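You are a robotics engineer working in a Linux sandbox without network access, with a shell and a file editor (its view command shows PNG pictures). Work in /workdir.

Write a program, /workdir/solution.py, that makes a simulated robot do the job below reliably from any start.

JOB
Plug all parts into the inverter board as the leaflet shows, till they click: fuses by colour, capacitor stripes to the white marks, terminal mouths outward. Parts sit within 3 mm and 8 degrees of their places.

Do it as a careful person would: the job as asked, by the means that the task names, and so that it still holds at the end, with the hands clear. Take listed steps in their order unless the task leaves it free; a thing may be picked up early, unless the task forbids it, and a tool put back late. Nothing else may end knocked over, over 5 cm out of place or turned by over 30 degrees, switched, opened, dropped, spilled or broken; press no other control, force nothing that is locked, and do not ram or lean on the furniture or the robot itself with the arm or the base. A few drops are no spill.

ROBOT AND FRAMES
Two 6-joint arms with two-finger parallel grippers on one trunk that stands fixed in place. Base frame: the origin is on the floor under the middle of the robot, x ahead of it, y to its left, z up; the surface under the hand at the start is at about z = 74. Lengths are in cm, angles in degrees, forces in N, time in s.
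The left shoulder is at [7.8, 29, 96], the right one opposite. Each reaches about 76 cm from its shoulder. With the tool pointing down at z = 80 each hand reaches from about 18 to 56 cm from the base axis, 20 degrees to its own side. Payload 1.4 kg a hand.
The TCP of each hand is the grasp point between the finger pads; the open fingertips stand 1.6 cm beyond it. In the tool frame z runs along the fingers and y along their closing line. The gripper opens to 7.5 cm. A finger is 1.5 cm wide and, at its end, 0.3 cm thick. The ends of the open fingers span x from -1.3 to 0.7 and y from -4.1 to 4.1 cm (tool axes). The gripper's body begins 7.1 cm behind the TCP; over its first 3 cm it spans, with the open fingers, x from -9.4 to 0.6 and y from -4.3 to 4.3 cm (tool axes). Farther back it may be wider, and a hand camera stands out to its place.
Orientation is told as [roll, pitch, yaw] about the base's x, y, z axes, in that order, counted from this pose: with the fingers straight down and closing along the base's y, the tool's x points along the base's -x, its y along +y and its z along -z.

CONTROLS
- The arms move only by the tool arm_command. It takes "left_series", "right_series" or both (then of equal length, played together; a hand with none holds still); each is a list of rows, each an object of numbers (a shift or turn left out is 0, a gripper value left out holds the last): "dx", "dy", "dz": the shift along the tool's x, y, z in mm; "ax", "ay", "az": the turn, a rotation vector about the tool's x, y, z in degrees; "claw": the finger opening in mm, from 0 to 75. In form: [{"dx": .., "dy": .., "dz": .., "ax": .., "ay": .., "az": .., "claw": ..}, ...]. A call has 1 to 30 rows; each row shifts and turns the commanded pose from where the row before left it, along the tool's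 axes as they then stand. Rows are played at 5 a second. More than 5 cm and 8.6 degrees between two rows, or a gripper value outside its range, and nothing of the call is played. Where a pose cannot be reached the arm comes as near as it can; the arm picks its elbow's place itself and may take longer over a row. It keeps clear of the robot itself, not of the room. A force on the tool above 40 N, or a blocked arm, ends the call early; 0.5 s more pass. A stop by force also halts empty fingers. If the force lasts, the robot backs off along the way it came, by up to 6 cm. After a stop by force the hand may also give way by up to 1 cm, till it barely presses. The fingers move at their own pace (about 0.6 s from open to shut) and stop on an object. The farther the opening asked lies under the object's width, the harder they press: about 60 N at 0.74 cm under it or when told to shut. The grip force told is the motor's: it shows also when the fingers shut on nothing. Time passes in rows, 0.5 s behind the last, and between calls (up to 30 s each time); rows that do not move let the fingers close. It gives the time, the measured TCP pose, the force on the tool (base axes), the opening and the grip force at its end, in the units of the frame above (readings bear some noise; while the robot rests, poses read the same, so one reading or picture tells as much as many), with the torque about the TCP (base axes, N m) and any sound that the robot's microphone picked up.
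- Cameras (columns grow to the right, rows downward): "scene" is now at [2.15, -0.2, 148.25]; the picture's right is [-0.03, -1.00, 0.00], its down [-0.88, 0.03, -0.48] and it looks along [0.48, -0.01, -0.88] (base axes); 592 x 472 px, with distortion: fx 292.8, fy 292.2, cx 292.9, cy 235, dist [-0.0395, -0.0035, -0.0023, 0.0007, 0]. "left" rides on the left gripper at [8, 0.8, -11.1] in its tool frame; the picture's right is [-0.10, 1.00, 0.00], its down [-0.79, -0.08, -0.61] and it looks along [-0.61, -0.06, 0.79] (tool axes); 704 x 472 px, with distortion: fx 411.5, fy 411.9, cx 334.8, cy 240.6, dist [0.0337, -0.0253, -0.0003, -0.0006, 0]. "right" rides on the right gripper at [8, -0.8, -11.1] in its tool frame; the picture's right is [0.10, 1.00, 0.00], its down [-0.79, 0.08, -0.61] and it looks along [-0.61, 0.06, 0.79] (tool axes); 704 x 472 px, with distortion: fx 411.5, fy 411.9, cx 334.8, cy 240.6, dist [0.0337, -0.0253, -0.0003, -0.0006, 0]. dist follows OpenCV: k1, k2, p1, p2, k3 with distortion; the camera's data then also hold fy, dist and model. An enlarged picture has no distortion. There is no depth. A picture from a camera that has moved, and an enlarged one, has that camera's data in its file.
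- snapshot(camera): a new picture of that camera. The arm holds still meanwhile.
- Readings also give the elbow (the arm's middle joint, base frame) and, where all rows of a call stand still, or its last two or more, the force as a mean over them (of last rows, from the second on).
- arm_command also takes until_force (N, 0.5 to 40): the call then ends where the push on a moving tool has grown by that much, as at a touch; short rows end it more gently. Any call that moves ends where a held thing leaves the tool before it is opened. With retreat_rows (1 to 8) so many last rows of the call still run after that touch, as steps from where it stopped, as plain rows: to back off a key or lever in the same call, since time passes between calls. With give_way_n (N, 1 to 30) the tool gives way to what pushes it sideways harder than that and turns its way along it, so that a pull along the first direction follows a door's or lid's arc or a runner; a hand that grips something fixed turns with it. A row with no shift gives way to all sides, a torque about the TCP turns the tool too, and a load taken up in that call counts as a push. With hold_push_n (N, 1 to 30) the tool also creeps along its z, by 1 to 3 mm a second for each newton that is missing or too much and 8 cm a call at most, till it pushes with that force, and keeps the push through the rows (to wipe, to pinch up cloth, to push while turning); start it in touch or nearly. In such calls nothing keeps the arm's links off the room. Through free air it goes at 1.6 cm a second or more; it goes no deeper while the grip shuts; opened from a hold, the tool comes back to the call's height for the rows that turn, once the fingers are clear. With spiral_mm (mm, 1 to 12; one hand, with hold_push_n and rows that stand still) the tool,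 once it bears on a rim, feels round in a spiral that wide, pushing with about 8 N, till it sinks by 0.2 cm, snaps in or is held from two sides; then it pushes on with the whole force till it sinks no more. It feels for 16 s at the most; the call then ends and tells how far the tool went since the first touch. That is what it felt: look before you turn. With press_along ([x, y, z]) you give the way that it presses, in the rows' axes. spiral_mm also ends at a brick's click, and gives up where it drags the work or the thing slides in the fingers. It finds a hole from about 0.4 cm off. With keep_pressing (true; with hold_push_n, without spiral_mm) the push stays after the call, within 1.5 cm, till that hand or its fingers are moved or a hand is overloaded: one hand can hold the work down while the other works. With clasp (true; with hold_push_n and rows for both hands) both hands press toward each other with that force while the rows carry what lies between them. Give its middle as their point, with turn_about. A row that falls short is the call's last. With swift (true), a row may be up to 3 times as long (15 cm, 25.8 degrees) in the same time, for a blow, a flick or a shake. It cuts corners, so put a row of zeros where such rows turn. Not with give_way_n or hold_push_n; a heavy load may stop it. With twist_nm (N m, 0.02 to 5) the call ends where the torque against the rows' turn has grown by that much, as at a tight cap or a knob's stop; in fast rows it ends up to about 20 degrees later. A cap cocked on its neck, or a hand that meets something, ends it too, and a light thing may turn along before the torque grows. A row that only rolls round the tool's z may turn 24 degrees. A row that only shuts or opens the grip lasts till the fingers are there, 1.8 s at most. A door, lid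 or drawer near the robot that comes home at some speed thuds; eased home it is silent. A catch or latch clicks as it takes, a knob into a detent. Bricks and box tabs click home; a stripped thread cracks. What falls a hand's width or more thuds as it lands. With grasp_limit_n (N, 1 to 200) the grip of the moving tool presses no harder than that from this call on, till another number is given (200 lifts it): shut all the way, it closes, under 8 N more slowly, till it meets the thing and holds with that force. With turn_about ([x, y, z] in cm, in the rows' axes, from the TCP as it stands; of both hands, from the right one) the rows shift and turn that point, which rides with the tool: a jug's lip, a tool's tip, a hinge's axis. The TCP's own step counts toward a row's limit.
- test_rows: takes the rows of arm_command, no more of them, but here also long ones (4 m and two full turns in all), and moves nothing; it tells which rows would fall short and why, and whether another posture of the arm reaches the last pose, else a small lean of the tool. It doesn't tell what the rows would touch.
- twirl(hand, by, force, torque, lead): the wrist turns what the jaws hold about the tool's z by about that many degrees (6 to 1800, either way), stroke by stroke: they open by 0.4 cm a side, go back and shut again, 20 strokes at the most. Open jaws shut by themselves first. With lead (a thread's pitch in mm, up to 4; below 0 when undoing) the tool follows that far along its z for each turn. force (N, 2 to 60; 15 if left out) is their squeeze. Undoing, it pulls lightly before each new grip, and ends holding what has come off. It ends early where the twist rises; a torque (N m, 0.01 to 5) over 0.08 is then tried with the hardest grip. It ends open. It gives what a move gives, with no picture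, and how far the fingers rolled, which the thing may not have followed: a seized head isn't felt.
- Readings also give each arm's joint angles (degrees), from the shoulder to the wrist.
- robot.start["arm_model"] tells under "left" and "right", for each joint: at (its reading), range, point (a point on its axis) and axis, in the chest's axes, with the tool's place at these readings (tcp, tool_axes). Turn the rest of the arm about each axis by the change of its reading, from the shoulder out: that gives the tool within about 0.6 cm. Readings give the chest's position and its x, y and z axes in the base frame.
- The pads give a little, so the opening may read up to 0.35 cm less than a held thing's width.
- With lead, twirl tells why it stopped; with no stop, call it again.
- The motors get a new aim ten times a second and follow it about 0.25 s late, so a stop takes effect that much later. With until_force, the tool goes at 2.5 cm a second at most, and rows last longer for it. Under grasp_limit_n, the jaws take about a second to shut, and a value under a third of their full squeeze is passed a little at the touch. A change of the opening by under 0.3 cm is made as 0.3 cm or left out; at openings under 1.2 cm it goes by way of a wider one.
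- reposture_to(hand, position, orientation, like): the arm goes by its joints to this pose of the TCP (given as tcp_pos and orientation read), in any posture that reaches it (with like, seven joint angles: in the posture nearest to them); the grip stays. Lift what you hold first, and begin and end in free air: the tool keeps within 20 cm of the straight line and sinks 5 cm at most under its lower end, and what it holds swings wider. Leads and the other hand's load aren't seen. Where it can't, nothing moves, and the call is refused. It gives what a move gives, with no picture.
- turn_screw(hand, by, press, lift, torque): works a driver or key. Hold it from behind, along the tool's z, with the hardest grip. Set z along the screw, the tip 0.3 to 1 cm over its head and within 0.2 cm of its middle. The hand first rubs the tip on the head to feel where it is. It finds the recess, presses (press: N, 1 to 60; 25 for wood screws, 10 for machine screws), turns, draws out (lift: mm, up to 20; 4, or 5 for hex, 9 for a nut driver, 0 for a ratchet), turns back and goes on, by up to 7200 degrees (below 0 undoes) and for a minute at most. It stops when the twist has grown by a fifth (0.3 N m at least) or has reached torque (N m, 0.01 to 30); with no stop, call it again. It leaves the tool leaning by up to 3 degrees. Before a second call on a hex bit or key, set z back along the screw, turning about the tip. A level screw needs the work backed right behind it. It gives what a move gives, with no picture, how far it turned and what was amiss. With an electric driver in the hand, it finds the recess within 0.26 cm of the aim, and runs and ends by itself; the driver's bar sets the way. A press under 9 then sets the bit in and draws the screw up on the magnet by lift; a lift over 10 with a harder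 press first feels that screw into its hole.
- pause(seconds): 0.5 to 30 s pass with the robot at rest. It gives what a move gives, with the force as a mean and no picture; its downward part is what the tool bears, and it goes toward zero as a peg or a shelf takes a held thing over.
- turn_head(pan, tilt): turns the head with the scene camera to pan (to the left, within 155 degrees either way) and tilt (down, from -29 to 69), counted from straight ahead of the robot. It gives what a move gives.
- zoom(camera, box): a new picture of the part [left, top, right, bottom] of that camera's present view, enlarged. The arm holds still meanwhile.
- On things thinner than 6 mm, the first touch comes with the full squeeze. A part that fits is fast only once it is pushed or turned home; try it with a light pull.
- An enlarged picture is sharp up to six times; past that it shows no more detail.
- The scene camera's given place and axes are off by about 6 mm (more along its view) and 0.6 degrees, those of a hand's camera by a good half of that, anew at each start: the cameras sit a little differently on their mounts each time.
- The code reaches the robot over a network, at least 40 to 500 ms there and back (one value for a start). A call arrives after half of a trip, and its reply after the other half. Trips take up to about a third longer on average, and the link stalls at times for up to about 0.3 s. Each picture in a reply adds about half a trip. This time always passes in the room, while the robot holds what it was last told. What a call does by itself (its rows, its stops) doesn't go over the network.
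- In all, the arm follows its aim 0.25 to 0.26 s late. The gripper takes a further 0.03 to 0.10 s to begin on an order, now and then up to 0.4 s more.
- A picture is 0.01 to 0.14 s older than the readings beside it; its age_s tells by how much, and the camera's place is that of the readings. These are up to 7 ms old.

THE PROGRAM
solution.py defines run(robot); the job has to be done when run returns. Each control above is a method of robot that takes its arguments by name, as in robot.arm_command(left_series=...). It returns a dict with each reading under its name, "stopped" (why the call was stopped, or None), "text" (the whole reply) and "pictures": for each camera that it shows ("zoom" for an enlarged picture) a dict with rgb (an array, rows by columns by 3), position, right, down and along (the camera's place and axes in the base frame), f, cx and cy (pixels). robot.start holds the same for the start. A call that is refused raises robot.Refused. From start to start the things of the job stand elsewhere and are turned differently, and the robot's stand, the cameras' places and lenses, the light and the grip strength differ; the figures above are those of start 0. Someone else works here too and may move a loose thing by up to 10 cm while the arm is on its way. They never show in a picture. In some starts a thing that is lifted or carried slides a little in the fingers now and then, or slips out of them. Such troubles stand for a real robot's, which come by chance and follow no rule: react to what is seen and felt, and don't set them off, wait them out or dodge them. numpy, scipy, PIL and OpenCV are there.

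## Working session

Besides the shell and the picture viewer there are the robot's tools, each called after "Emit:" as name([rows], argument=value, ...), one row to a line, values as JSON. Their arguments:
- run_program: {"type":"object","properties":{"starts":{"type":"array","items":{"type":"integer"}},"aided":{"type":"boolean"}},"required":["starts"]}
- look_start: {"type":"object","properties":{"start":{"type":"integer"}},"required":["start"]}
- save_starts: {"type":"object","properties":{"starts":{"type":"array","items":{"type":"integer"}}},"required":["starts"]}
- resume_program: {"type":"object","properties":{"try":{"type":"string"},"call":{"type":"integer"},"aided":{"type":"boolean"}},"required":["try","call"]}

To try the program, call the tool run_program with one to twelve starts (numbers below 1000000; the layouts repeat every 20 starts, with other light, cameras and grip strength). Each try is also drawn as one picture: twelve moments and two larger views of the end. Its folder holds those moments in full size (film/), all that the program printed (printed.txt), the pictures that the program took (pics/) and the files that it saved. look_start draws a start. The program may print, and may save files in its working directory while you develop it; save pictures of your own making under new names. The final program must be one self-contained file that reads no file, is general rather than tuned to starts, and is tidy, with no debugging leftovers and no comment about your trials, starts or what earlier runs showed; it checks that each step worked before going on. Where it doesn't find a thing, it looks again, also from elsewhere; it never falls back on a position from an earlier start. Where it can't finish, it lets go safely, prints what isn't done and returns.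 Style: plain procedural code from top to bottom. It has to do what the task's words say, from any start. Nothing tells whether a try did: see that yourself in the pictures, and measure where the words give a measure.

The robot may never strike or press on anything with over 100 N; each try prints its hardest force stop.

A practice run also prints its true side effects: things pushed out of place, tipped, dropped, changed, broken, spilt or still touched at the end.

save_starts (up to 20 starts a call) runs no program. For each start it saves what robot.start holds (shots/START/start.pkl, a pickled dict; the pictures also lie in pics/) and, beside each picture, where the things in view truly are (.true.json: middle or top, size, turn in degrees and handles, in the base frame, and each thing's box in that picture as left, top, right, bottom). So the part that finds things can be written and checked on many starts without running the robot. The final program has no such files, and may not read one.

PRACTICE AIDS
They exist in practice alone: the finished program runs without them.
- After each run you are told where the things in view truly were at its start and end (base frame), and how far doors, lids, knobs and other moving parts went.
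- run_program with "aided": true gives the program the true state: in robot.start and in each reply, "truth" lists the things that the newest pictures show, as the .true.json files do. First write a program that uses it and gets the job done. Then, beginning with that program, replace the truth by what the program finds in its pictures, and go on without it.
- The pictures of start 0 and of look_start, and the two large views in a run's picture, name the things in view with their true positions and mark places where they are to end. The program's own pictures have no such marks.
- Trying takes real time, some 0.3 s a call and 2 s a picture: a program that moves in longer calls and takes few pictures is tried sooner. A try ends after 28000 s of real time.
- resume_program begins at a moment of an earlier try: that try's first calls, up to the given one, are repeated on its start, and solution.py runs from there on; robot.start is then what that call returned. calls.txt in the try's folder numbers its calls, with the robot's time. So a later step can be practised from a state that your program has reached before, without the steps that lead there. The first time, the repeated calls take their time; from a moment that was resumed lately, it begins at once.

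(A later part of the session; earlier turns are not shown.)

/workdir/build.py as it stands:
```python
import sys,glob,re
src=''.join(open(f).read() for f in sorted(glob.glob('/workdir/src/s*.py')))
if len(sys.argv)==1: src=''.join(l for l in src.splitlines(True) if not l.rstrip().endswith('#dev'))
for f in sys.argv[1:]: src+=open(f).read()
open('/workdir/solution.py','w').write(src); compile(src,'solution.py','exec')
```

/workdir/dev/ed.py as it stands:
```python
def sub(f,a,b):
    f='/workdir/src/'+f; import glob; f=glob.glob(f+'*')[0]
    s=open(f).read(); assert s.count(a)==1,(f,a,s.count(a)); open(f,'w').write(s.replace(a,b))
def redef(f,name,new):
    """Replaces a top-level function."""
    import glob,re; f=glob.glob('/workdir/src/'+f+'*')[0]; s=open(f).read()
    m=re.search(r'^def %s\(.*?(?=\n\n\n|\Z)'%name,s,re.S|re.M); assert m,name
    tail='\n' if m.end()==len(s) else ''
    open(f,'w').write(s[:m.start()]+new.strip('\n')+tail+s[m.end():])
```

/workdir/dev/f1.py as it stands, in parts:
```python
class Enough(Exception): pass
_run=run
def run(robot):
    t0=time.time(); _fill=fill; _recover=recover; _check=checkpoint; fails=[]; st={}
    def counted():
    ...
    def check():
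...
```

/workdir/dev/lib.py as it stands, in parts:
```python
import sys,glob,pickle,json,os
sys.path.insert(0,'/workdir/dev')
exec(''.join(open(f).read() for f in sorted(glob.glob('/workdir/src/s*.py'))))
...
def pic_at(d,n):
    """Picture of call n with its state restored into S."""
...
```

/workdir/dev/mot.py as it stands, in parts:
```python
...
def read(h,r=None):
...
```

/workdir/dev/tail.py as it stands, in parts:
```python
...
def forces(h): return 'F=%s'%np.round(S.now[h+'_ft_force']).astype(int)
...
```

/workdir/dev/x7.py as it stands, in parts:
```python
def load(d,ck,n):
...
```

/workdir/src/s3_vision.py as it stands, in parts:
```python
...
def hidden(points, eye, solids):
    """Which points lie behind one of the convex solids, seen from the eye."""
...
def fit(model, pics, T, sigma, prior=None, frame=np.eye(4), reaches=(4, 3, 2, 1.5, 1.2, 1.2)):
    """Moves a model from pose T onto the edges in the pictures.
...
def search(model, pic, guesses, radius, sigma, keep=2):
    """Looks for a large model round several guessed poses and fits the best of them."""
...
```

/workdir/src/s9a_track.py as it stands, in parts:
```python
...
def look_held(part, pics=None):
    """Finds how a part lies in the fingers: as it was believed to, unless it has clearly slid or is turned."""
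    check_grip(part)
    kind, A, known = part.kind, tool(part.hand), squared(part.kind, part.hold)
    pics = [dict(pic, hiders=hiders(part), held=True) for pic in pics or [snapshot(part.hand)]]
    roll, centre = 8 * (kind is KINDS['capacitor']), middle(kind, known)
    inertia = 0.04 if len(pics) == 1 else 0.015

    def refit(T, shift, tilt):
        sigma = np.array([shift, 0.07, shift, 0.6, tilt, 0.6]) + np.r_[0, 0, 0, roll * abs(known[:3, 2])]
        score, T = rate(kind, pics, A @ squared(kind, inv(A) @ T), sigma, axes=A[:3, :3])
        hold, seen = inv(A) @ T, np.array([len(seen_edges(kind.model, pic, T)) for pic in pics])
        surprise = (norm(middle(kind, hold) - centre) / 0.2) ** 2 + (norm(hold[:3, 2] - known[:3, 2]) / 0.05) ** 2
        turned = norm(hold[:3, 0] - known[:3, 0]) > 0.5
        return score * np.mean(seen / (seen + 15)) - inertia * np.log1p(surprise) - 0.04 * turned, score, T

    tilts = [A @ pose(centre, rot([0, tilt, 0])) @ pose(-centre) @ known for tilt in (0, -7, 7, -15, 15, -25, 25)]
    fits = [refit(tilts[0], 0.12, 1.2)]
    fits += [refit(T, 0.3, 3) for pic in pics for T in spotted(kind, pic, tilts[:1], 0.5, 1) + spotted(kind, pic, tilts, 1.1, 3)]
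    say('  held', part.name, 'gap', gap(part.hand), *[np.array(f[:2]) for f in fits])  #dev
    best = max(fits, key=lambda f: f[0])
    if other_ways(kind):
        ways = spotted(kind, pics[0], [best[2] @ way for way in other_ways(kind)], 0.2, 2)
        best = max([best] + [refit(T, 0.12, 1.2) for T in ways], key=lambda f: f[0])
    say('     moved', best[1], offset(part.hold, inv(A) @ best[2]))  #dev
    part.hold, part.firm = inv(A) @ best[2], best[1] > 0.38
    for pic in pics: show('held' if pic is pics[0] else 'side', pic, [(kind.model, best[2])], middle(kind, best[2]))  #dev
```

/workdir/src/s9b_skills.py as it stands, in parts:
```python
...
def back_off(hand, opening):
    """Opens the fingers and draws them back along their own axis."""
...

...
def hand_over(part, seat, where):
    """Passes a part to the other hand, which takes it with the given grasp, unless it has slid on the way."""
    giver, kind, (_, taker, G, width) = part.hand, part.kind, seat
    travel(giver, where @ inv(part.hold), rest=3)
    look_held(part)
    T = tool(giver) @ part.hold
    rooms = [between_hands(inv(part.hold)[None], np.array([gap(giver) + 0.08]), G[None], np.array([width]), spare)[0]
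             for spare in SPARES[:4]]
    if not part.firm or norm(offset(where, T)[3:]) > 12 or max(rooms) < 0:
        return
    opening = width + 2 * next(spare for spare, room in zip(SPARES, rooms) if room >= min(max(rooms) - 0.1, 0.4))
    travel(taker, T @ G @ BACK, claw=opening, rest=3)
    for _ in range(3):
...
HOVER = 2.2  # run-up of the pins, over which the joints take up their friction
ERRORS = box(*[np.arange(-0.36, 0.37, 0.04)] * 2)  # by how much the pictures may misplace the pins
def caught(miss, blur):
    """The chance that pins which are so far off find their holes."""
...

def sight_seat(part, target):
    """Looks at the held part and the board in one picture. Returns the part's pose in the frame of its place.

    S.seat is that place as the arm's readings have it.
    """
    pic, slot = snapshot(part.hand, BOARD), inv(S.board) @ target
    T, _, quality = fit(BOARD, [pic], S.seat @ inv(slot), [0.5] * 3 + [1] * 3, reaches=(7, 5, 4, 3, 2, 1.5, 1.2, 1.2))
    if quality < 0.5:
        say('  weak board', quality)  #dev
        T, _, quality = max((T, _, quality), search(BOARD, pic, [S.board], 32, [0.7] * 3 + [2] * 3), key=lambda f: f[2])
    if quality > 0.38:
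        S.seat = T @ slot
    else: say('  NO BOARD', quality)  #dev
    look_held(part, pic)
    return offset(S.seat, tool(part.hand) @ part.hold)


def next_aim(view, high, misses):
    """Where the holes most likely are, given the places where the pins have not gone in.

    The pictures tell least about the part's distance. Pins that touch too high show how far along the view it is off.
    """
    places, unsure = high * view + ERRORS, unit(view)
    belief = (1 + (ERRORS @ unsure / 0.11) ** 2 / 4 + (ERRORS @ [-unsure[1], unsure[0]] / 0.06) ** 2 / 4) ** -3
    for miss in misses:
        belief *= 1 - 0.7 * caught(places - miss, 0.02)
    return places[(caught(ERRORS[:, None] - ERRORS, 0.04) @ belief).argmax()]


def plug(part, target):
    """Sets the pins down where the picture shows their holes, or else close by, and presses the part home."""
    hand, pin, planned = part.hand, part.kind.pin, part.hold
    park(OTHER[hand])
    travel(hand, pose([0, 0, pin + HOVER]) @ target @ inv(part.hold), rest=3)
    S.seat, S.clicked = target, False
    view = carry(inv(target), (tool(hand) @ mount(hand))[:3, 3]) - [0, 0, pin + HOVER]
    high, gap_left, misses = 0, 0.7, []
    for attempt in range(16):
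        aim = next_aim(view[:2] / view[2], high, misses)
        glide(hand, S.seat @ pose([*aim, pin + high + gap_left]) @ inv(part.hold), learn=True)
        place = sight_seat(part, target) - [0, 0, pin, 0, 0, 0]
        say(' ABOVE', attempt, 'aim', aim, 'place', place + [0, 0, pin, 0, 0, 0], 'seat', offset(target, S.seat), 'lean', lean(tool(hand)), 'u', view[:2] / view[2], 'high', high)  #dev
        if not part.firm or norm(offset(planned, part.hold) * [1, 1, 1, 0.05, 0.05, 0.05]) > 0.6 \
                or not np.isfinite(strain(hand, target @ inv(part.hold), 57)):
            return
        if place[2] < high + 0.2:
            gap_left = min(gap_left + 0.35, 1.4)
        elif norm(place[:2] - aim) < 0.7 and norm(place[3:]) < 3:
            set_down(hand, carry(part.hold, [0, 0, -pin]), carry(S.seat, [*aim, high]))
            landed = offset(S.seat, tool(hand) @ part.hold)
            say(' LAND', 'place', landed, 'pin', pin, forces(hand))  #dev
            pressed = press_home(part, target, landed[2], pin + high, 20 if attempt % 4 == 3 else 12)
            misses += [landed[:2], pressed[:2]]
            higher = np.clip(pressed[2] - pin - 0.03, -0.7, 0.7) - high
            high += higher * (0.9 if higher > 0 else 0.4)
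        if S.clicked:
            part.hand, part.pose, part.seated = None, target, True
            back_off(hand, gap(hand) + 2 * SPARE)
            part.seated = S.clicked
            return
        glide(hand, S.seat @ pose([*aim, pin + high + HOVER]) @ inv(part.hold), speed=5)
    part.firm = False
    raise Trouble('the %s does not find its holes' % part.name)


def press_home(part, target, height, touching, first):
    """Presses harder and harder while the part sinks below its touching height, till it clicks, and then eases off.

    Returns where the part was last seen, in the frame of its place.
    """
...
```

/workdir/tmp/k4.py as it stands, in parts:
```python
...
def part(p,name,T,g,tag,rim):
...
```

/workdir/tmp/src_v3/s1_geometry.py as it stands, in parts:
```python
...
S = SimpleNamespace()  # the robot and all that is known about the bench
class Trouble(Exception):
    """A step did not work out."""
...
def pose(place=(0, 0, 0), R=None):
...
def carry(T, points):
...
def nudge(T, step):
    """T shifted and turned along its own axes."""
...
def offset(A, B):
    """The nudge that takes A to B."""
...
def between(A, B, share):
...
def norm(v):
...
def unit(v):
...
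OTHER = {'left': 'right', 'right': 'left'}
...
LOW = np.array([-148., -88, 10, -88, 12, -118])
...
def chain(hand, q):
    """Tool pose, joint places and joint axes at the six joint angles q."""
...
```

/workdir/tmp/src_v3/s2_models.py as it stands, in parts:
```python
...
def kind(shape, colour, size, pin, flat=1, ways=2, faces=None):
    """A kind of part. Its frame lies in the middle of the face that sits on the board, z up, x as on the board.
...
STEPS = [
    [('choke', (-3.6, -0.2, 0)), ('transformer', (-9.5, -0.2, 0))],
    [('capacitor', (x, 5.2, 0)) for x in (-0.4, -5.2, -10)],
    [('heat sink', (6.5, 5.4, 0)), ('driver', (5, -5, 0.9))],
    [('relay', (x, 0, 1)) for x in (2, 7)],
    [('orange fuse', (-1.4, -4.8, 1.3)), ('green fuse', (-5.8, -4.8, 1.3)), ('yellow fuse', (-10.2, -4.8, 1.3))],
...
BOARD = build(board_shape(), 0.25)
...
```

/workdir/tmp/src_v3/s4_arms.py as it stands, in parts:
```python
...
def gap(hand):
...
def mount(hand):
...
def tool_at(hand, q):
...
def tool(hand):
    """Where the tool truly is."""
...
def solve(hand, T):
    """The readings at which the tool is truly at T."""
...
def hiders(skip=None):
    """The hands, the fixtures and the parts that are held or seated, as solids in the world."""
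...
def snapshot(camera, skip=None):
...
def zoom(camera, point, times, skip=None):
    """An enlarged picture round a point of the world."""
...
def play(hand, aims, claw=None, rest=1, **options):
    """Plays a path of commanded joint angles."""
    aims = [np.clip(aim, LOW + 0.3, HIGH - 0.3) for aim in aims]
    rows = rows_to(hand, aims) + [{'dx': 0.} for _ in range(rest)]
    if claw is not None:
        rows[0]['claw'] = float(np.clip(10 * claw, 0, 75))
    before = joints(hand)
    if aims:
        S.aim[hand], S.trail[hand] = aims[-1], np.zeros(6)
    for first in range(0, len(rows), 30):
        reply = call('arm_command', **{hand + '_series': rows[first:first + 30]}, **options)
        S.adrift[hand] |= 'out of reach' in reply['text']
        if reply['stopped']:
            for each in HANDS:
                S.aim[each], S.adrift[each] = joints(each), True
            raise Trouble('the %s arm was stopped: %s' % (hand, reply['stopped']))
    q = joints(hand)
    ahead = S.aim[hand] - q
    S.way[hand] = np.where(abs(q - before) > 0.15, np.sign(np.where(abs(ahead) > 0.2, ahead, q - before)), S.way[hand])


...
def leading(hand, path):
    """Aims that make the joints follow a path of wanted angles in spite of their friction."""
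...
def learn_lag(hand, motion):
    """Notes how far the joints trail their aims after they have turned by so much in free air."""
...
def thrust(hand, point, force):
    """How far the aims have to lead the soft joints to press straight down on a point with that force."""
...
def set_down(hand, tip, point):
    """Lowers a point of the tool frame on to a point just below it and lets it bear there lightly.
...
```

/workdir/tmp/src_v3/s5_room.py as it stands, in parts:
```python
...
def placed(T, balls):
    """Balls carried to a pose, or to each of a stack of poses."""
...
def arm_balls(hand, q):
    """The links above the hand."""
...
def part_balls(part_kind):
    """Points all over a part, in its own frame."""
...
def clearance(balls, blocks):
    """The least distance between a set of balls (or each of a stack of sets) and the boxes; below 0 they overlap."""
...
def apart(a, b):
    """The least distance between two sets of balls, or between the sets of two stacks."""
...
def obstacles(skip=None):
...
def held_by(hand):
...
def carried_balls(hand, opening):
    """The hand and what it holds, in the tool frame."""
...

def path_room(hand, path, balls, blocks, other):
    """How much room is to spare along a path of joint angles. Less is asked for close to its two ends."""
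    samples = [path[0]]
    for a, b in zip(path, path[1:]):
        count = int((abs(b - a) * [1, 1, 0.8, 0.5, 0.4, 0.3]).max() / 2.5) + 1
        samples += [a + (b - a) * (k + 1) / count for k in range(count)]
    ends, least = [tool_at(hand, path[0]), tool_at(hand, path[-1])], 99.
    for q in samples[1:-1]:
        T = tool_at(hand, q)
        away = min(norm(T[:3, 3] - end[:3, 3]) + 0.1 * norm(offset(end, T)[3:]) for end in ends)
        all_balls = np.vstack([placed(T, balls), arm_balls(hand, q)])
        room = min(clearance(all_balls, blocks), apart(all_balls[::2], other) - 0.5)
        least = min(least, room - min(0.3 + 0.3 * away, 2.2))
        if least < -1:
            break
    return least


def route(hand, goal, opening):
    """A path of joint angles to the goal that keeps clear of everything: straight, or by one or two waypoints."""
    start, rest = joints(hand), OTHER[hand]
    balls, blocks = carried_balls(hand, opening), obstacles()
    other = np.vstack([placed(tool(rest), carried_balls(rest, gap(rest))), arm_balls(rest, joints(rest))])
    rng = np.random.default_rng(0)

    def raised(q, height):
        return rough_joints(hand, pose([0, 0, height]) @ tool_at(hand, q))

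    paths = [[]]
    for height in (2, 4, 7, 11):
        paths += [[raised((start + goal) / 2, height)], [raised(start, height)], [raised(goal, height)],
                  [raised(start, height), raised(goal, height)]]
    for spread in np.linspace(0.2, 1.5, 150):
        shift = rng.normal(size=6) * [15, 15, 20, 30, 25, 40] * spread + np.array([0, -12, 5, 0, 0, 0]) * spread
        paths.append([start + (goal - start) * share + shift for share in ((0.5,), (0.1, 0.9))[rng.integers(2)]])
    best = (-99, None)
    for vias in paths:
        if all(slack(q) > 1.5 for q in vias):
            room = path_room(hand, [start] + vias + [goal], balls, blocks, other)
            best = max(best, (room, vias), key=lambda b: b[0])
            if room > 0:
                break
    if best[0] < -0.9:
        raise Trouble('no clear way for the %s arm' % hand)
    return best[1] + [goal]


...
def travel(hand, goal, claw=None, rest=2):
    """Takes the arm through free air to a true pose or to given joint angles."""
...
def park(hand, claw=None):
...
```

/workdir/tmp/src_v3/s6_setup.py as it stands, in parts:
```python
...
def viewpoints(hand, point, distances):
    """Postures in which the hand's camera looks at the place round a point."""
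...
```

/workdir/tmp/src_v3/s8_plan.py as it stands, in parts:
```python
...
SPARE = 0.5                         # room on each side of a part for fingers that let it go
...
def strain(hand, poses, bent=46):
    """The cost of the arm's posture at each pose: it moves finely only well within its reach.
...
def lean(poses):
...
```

```bash
cd /workdir && sed -i "s/inertia = 0.04 if/inertia = 0.055 if/; s#known\[:3, 2\]) / 0.05) \*\* 2#known[:3, 2]) / 0.045) ** 2#" src/s9a_track.py; python3 - <<'E'
import sys; sys.path.insert(0,'/workdir/dev')
from ed import *
sub('s5','''def path_room(''','''def whole_arm(hand, q):
    return np.vstack([placed(tool_at(hand, q), carried_balls(hand, gap(hand))), arm_balls(hand, q)])


def path_room(''')
sub('s5','''    start, rest = joints(hand), OTHER[hand]
    balls, blocks = carried_balls(hand, opening), obstacles()
    other = np.vstack([placed(tool(rest), carried_balls(rest, gap(rest))), arm_balls(rest, joints(rest))])
''','''    start, other = joints(hand), whole_arm(OTHER[hand], joints(OTHER[hand]))
    balls, blocks = carried_balls(hand, opening), obstacles()
''')
sub('s9b','''def sight_seat(''','''def side_views(part, target):
    """Postures of the other arm from which its camera sees a held part and its place from the side, the best first."""
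    hand, other, point = part.hand, OTHER[part.hand], target[:3, 3] + [0, 0, 2]
    ray, solids, views = unit(point - (tool(hand) @ mount(hand))[:3, 3]), hiders(part), []
    holder, pressing = (whole_arm(hand, joints(hand) + thrust(hand, point, force)) for force in (0, 22))
    points = np.vstack([carry(T, part_balls(part.kind)[:, :3]) for T in (tool(hand) @ part.hold, pose([0, 0, 1]) @ target)])
    for q in viewpoints(other, point, (21, 33)):
        eye, arm = (tool_at(other, q) @ mount(other))[:3, 3], whole_arm(other, q)[::2]
        line = np.array([(*(point + share * (eye - point)), 1.5) for share in np.arange(0.3, 1, 0.1)])
        if apart(arm, holder) > 5 and apart(arm, pressing) > 2 and apart(line, holder) > 0:
            views.append((2 * hidden(points, eye, solids).mean() + (unit(point - eye) @ ray) ** 2 + norm(point - eye) / 40, q))
    say('  side views', len(views), np.sort([v[0] for v in views])[:3])  #dev
    return [q for _, q in sorted(views, key=lambda view: view[0])]


def sight_seat(''')
E
cat > tmp/b5.py <<'E'
exec(open('/workdir/dev/lib.py').read())
import time
say=lambda *a:print('   ',*a,end=' ')
for d in sys.argv[1:]:
    L=open(d+'/out.txt').read().split('\n'); cks=sorted(int(f[-8:-4]) for f in glob.glob(d+'/c0*.pkl')+glob.glob(d+'/c1*.pkl'))
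    for l in L:
        if 'ABOVE 0' in l:
            n=int(re.match(r'\[(\d+)',l)[1]); D=pickle.load(open(d+'/c%04d.pkl'%max(c for c in cks if c<=n),'rb')); vars(S).update(D)
            p=pic_at(d,n); h=p['camera']; part=held_by(h); T=pose([0,0,1.5])@tool(h); p['tools'][h]=(T,gap(h))
            joints=lambda hand:solve(hand,tool(hand))
            P=tool(h)@part.hold; target=min([S.board@pose(s) for _,s in itertools.chain(*STEPS)],key=lambda X:norm((X-P)[:2,3]))
            t=time.time(); print(d[5:],n,part.name[:6],h[0],end=' '); v=side_views(part,target)
            if v:
                o=OTHER[h]; eye=(tool_at(o,v[0])@mount(o))[:3,3]; pt=target[:3,3]+[0,0,2]; ray=unit(pt-(T@mount(h))[:3,3])
                print('dist %.0f angle %.0f elev %.0f'%(norm(eye-pt),np.degrees(np.arccos(unit(pt-eye)@ray)),np.degrees(np.arcsin(unit(eye-pt)[2]))),'%.1fs'%(time.time()-t))
            else: print()
E
export OMP_NUM_THREADS=1; python3 tmp/b5.py runs/023_start6 > tmp/b5.txt & python3 tmp/b5.py runs/022_start8 runs/023_start4; wait; cat tmp/b5.txt
```

```text
022_start8 104 choke r       side views 36 [1.27 1.38 1.4 ] dist 30 angle 99 elev 24 6.3s
022_start8 272 transf l       side views 57 [1.14 1.19 1.22] dist 32 angle 97 elev 32 6.0s
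022_start8 294 capaci l       side views 50 [1.55 1.55 1.66] dist 30 angle 50 elev 20 6.5s
022_start8 334 capaci r       side views 36 [1.23 1.24 1.25] dist 31 angle 90 elev 36 5.5s
022_start8 382 capaci l       side views 98 [1.57 1.64 1.64] dist 32 angle 81 elev 31 4.3s
022_start8 419 heat s l       side views 136 [0.96 0.99 1.01] dist 28 angle 106 elev 36 5.6s
022_start8 458 driver l       side views 26 [1.05 1.09 1.1 ] dist 32 angle 89 elev 29 7.7s
022_start8 490 relay l       side views 59 [0.92 0.92 0.96] dist 27 angle 109 elev 15 7.0s
022_start8 526 relay l       side views 101 [0.86 0.87 0.87] dist 27 angle 92 elev 42 7.1s
022_start8 547 orange l       side views 16 [1.36 1.38 1.38] dist 33 angle 81 elev 31 6.7s
022_start8 573 green  l       side views 13 [1.43 1.48 1.5 ] dist 33 angle 80 elev 31 5.8s
022_start8 627 yellow r       side views 25 [1.13 1.17 1.23] dist 33 angle 87 elev 21 4.4s
022_start8 651 termin r       side views 82 [1.34 1.38 1.45] dist 32 angle 79 elev 30 1.9s
022_start8 679 termin r       side views 77 [1.31 1.35 1.37] dist 29 angle 66 elev 22 2.3s
023_start4 88 choke r       side views 15 [1.24 1.3  1.31] dist 31 angle 99 elev 17 2.5s
023_start4 115 transf r       side views 64 [1.47 1.49 1.52] dist 32 angle 66 elev 15 2.7s
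023_start4 136 capaci l       side views 66 [1.49 1.59 1.63] dist 30 angle 52 elev 20 2.8s
023_start4 153 capaci l       side views 63 [1.54 1.7  1.72] dist 32 angle 40 elev 22 2.5s
023_start4 189 capaci r       side views 74 [0.99 1.03 1.04] dist 28 angle 86 elev 17 2.5s
023_start4 223 heat s l       side views 163 [0.88 0.89 0.92] dist 27 angle 94 elev 48 3.3s
023_start4 281 driver r       side views 25 [1.19 1.23 1.25] dist 33 angle 96 elev 31 2.4s
023_start4 306 relay r       side views 84 [1.7  1.74 1.77] dist 33 angle 80 elev 20 2.5s
023_start4 392 relay l       side views 55 [1.1  1.11 1.17] dist 30 angle 88 elev 20 3.4s
023_start4 446 orange r       side views 33 [1.18 1.26 1.28] dist 31 angle 98 elev 30 2.9s
023_start4 465 green  l       side views 26 [1.37 1.47 1.49] dist 33 angle 90 elev 30 2.7s
023_start4 492 yellow l       side views 27 [1.46 1.49 1.49] dist 33 angle 80 elev 31 2.6s
023_start4 532 termin r       side views 71 [1.25 1.4  1.44] dist 32 angle 85 elev 30 1.9s
023_start4 589 termin r       side views 0 [] 
023_start6 92 choke r       side views 18 [1.32 1.33 1.34] dist 31 angle 91 elev 20 5.0s
023_start6 124 transf l       side views 99 [0.9  1.06 1.07] dist 27 angle 94 elev 42 6.1s
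023_start6 146 capaci r       side views 51 [1.38 1.42 1.44] dist 34 angle 96 elev 31 3.4s
023_start6 183 capaci l       side views 64 [1.58 1.76 1.77] dist 27 angle 76 elev 15 5.0s
023_start6 233 capaci l       side views 73 [1.52 1.57 1.57] dist 27 angle 76 elev 15 4.7s
023_start6 265 capaci l       side views 77 [1.52 1.54 1.54] dist 27 angle 76 elev 15 4.9s
023_start6 340 capaci l       side views 83 [1.51 1.52 1.53] dist 27 angle 77 elev 15 4.8s
023_start6 385 capaci l       side views 79 [1.51 1.53 1.54] dist 27 angle 76 elev 15 6.1s
023_start6 423 capaci l       side views 79 [1.47 1.48 1.5 ] dist 29 angle 88 elev 26 4.9s
023_start6 610 capaci l       side views 2 [1.27 1.3 ] dist 37 angle 78 elev 19 4.7s
023_start6 654 heat s r       side views 35 [1.34 1.36 1.36] dist 29 angle 60 elev 21 3.0s
023_start6 692 driver r       side views 37 [1.09 1.19 1.24] dist 32 angle 87 elev 24 4.3s
023_start6 726 relay l       side views 239 [0.86 0.88 0.92] dist 23 angle 105 elev 28 3.5s
023_start6 774 relay r       side views 155 [0.98 0.99 0.99] dist 27 angle 62 elev 20 2.1s
023_start6 998 relay r       side views 158 [1.06 1.08 1.08] dist 26 angle 60 elev 22 1.8s
023_start6 1223 orange r       side views 21 [1.33 1.34 1.37] dist 32 angle 83 elev 24 2.5s
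023_start6 1256 green  r       side views 39 [1.22 1.26 1.27] dist 32 angle 86 elev 24 4.0s
023_start6 1279 yellow l       side views 32 [1.33 1.38 1.4 ] dist 34 angle 75 elev 24 3.3s
023_start6 1315 termin r       side views 76 [1.2  1.26 1.27] dist 29 angle 67 elev 22 1.3s
023_start6 1363 termin r       side views 64 [1.13 1.16 1.24] dist 29 angle 81 elev 23 1.5s
```

```bash
cd /workdir && python3 - <<'E'
import sys; sys.path.insert(0,'/workdir/dev')
from ed import *
redef('s9b','side_views','''
def bring_witness(part, target):
    """Brings the other hand's camera to where it sees a held part and its place from the side, if there is such a view."""
    hand, other, point = part.hand, OTHER[part.hand], target[:3, 3] + [0, 0, 2]
    ray, solids, views = unit(point - (tool(hand) @ mount(hand))[:3, 3]), hiders(part), []
    holder, pressing = (whole_arm(hand, joints(hand) + thrust(hand, point, force)) for force in (0, 22))
    points = np.vstack([carry(T, part_balls(part.kind)[:, :3]) for T in (tool(hand) @ part.hold, pose([0, 0, 1]) @ target)])
    for q in viewpoints(other, point, (21, 35)):
        eye, arm = (tool_at(other, q) @ mount(other))[:3, 3], whole_arm(other, q)[::2]
        line = np.array([(*(point + share * (eye - point)), 1.5) for share in np.arange(0.3, 1, 0.1)])
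        if apart(arm, holder) > 5 and apart(arm, pressing) > 2 and apart(line, holder) > 0 and clearance(arm, [S.stand]) > 4:
            view = unit(point - eye)
            views.append((2 * hidden(points, eye, solids).mean() + (view @ ray) ** 2 + 0.7 * view[2] + norm(point - eye) / 40, q))
    say('  side views', len(views), np.sort([v[0] for v in views])[:3])  #dev
    for _, q in sorted(views, key=lambda v: v[0])[:3]:
        with suppress(Trouble):
            travel(other, q, claw=7.5)
            return True
    return False


def board_in(pic, guess):
    """Where a picture shows the board, or None."""
    T, _, quality = fit(BOARD, [pic], guess, [0.5] * 3 + [1] * 3, reaches=(7, 5, 4, 3, 2, 1.5, 1.2, 1.2))
    if quality < 0.5:
        say('  weak board', pic['camera'], quality)  #dev
        T, _, quality = max((T, _, quality), search(BOARD, pic, [guess, S.board], 40, [0.7] * 3 + [2] * 3), key=lambda f: f[2])
        say('  NO BOARD' if quality < 0.38 else '  then', quality)  #dev
    return T if quality > 0.38 else None
''')
redef('s9b','sight_seat','''
def sight_seat(part, target, seat, watched):
    """Looks at a held part and the board together. Corrects 'seat': the part's place as the arm's readings have it."""
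    slot, pics = inv(S.board) @ target, [snapshot(part.hand, BOARD)]
    board = board_in(pics[0], seat @ inv(slot))
    if board is not None and watched:
        side = zoom(OTHER[part.hand], target[:3, 3] + [0, 0, 2], 2, BOARD)
        seen = board_in(side, S.board)
        pics += [] if seen is None else [dict(side, pose=board @ inv(seen) @ side['pose'])]
    look_held(part, pics)
    return seat if board is None else board @ slot
''')
redef('s9b','next_aim','''
def next_aim(misses):
    """Where the holes most likely are, given the places where the pins have not gone in."""
    belief = (1 + (norm(ERRORS) / 0.16) ** 2) ** -3
    for miss in misses:
        belief *= 1 - 0.7 * caught(ERRORS - miss, 0.02)
    return ERRORS[(caught(ERRORS[:, None] - ERRORS, 0.04) @ belief).argmax()]
''')
redef('s9b','plug','''
def plug(part, target):
    """Sets the pins down where the pictures show their holes, or else close by, and presses the part home.

    One camera tells little about the part's distance and tilt, so after a miss the other hand's camera joins in.
    """
    hand, pin, planned, first = part.hand, part.kind.pin, part.hold, not part.tried
    park(OTHER[hand])
    travel(hand, pose([0, 0, pin + HOVER]) @ target @ inv(part.hold), rest=3)
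    watched = not first and bring_witness(part, target)
    seat, height, drift, misses, S.clicked = target, 0.7, np.zeros(2), [], False
    for attempt in range(11):
        aim = next_aim(misses) - drift
        glide(hand, seat @ pose([*aim, pin + height]) @ inv(part.hold), learn=True)
        seat = sight_seat(part, target, seat, watched)
        place = offset(seat, tool(hand) @ part.hold)
        say(' ABOVE', attempt, 'aim', aim, 'place', place, 'seat', offset(target, seat), 'lean', lean(tool(hand)), 'watched', watched)  #dev
        if not part.firm or norm(offset(planned, part.hold) * [1, 1, 1, 0.05, 0.05, 0.05]) > 0.6 \\
                or not np.isfinite(strain(hand, target @ inv(part.hold), 57)):
            part.tried = True
            return
        if place[2] < pin + 0.2:
            height = min(height + 0.35, 1.4)
        elif norm(place[:2] - aim) < 0.7 and norm(place[3:]) < 3:
            part.tried = True
            set_down(hand, carry(part.hold, [0, 0, -pin]), carry(seat, [*aim, 0]))
            say(' LAND', 'place', offset(seat, tool(hand) @ part.hold), 'pin', pin, forces(hand))  #dev
            misses.append(press_home(part, target, seat, watched)[:2])
            drift += 0.4 * np.clip(misses[-1] - aim - drift, -0.25, 0.25)
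        if S.clicked:
            part.hand, part.pose, part.seated = None, target, True
            back_off(hand, gap(hand) + 2 * SPARE)
            part.seated = S.clicked
            return
        glide(hand, seat @ pose([*aim, pin + HOVER]) @ inv(part.hold), speed=5)
        if first and part.tried:
            return
    part.firm = False
    raise Trouble('the %s does not find its holes' % part.name)
''')
redef('s9b','press_home','''
def press_home(part, target, seat, watched):
    """Presses harder and harder while the pins sink in, till the part clicks, and then eases off.

    Returns where the part was last seen, in the frame of its place.
    """
    hand, T = part.hand, tool(part.hand) @ part.hold
    place, push = offset(seat, T), thrust(hand, T[:3, 3], 1)
    bottom = leading(hand, [solve(hand, pose([0, 0, -np.clip(place[2], 0, 0.4)]) @ tool(hand))])[-1]
    for force, rows, sunk in ((12, 4, 0.15), (24, 4, 0.3), (31, 6, 0.3)):
        try:
            play(hand, np.linspace(S.aim[hand], bottom + force * push, rows + 1)[1:], rest=2)
        except Trouble:
            if not S.clicked:
                raise
        if not S.clicked:
            seat = sight_seat(part, target, tool(hand) @ part.hold @ inv(nudge(np.eye(4), place)), watched)
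            place = offset(seat, tool(hand) @ part.hold)
            say(' PRESS', force, 'place', place, forces(hand), S.clicked)  #dev
        else: say(' PRESS', force, 'snap', forces(hand))  #dev
        if S.clicked or place[2] > part.kind.pin - sunk:
            break
    play(hand, [(S.aim[hand] + joints(hand)) / 2, joints(hand)], rest=0)
    return place
''')
sub('s6','''                               laid=0)''','''                               laid=0, tried=False)''')
sub('s9b','''    travel(giver, where @ inv(part.hold), rest=3)
''','''    park(taker)
    travel(giver, where @ inv(part.hold), rest=3)
''')
sub('s4','''    aims = [np.clip(aim, LOW''','''    aims = [np.clip(aim, LOW''')
redef('s4','glide','''
def glide(hand, goal, speed=2.5, learn=False, rest=2):
    """Moves the tool in a straight line to a true pose, at so many cm a second."""
    start, before = tool(hand), joints(hand)
    step = offset(start, goal)
    count = int(max(norm(step[:3]) * 5 / speed, norm(step[3:]) / speed, 1.5) + 0.5)
    play(hand, leading(hand, [solve(hand, between(start, goal, (k + 1) / count)) for k in range(count)]), rest=rest)
    if learn:
        learn_lag(hand, joints(hand) - before)
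''')
E
grep -n "S.seat\|\*\*options\|grip(.*=" src/*.py | cut -c1-160; grep -E "^\[(5[3-7][0-9]) " runs/023_start0/out.txt | grep -v "held\|moved 0\|ways" | cut -c1-200
```

```text
src/s4_arms.py:188:def play(hand, aims, claw=None, rest=1, **options):
src/s4_arms.py:198:        reply = call('arm_command', **{hand + '_series': rows[first:first + 30]}, **options)
src/s4_arms.py:277:def grip(hand, opening, **options):
src/s4_arms.py:278:    play(hand, [], claw=opening, rest=3, **options)
[530 1150s]  ABOVE 0 aim [-.00 -.00] place [-.08 -.49 1.07 -.54 -.06 .16] seat [0.10 .08 .02 .02 -.18 -.14] lean 1.09 u [0.07 -.64] high 0
[533 1155s]    steered 3 0.03 q3 82.38
[534 1157s]  LAND place [-.06 .00 .68 .56 -.52 .28] pin 0.83 F=[1 0 6]
[536 1159s]  PRESS 12 place [0.01 .01 .45 .74 -.50 .15] F=[ 1  0 15] False
[537 1162s]   text: heard: snap
[537 1162s]  PRESS 22 snap F=[ 1  0 25]
[540 1166s] ===== terminal True took 39 real 1810
[540 1166s] FETCH terminal left cost 7.70 at [25 -9.52 75] lean 10.83 w 2.38
[542 1172s]   text: every row is in reach
[545 1180s]   examine terminal 1.26 [-.05 .09 -.04 .04 -.10 .15]
[546 1185s]   half way [-.12 .04 .08 .10 .00 -.06] F=[1 1 2] open 4.90
[547 1186s]   close_in [0.02 -.04 -.02 .12 -.02 -.07] F=[1 0 1]
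[548 1188s]   gripped 2.30 of 2.38
[550 1190s]      moved 1.11 [0.06 .03 -.03 .03 .30 .00]
[550 1190s] OPTIONS terminal left direct 12.43 handover 7.54 limit 12.43
[554 1202s]   taker sees 0.53 [-.10 .08 -.02 -.25 .54 .58] q [55 11 134 -17 103 -22] [17 28 114 27 42 71] rooms [0.13 .13 .13 .08]
[555 1204s]   half way [-.11 .00 .08 -.01 -.20 -.03] F=[ 1 -1  2] open 4.90
[556 1206s]   close_in [0.03 -.14 -.07 -.06 .09 .10] F=[0 0 2]
[557 1212s]   taken 3.10 of 2.38 F=[ 1 -1  3] giver moved [0.10 .02 -.03]
[557 1212s]   NOT taken; giver moved [0.10 .02 -.03]
[561 1216s]   taker sees 0.52 [-.18 .22 -.09 -.10 .29 .40] q [55 11 134 -17 103 -22] [17 28 114 25 41 73] rooms [0.13 .13 .13 .08]
[562 1219s]   half way [0.09 -.02 -.02 -.04 .25 .12] F=[-4 -2  1] open 4.90
[563 1221s]   close_in [0.01 -.19 .12 .09 .05 .34] F=[ 2 -1  2]
[564 1227s]   taken 3.06 of 2.38 F=[1 0 2] giver moved [0.07 -.01 -.02]
[564 1227s]   NOT taken; giver moved [0.07 -.01 -.02]
[568 1230s]   taker sees 0.54 [-.25 .24 -.04 -.27 .38 .56] q [55 11 134 -17 103 -22] [17 28 114 25 42 73] rooms [0.13 .13 .13 .08]
[569 1233s]   half way [0.14 .08 .06 -.21 .21 -.09] F=[-1 -1  3] open 4.86
[570 1235s]   close_in [0.01 -.27 -.00 .21 .21 .54] F=[ 0 -1  3]
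[571 1241s]   taken 3.06 of 2.38 F=[ 0 -1  2] giver moved [0.07 -.02 -.03]
[571 1241s]   NOT taken; giver moved [0.07 -.02 -.03]
[574 1245s] TROUBLE the right hand missed the terminal
[575 1247s]   lay at [38 20 76] up [1.00 .00 .00] lean 10.70
```

```bash
cd /workdir && ls src dev && wc -l src/* && python3 build.py dev/tail.py dev/f1.py && wc -l solution.py && python3 -c "import ast;ast.parse(open('solution.py').read())"
```

```text
dev:
__pycache__
ba.py
boardm.py
data.py
e1.py
e2.py
e3.py
ed.py
f1.py
kin.py
lands.sh
lib.py
mot.py
partm.py
plot.py
sum.sh
tail.py
vis.py
x1.py
x2.py
x3.py
x5.py
x6.py
x7.py

src:
s1_geometry.py
s2_models.py
s3_vision.py
s4_arms.py
s5_room.py
s6_setup.py
s7_find.py
s8_plan.py
s9a_track.py
s9b_skills.py
   148 src/s1_geometry.py
   224 src/s2_models.py
   199 src/s3_vision.py
   278 src/s4_arms.py
   190 src/s5_room.py
   114 src/s6_setup.py
   222 src/s7_find.py
   269 src/s8_plan.py
   183 src/s9a_track.py
   406 src/s9b_skills.py
  2233 total
2305 solution.py
```

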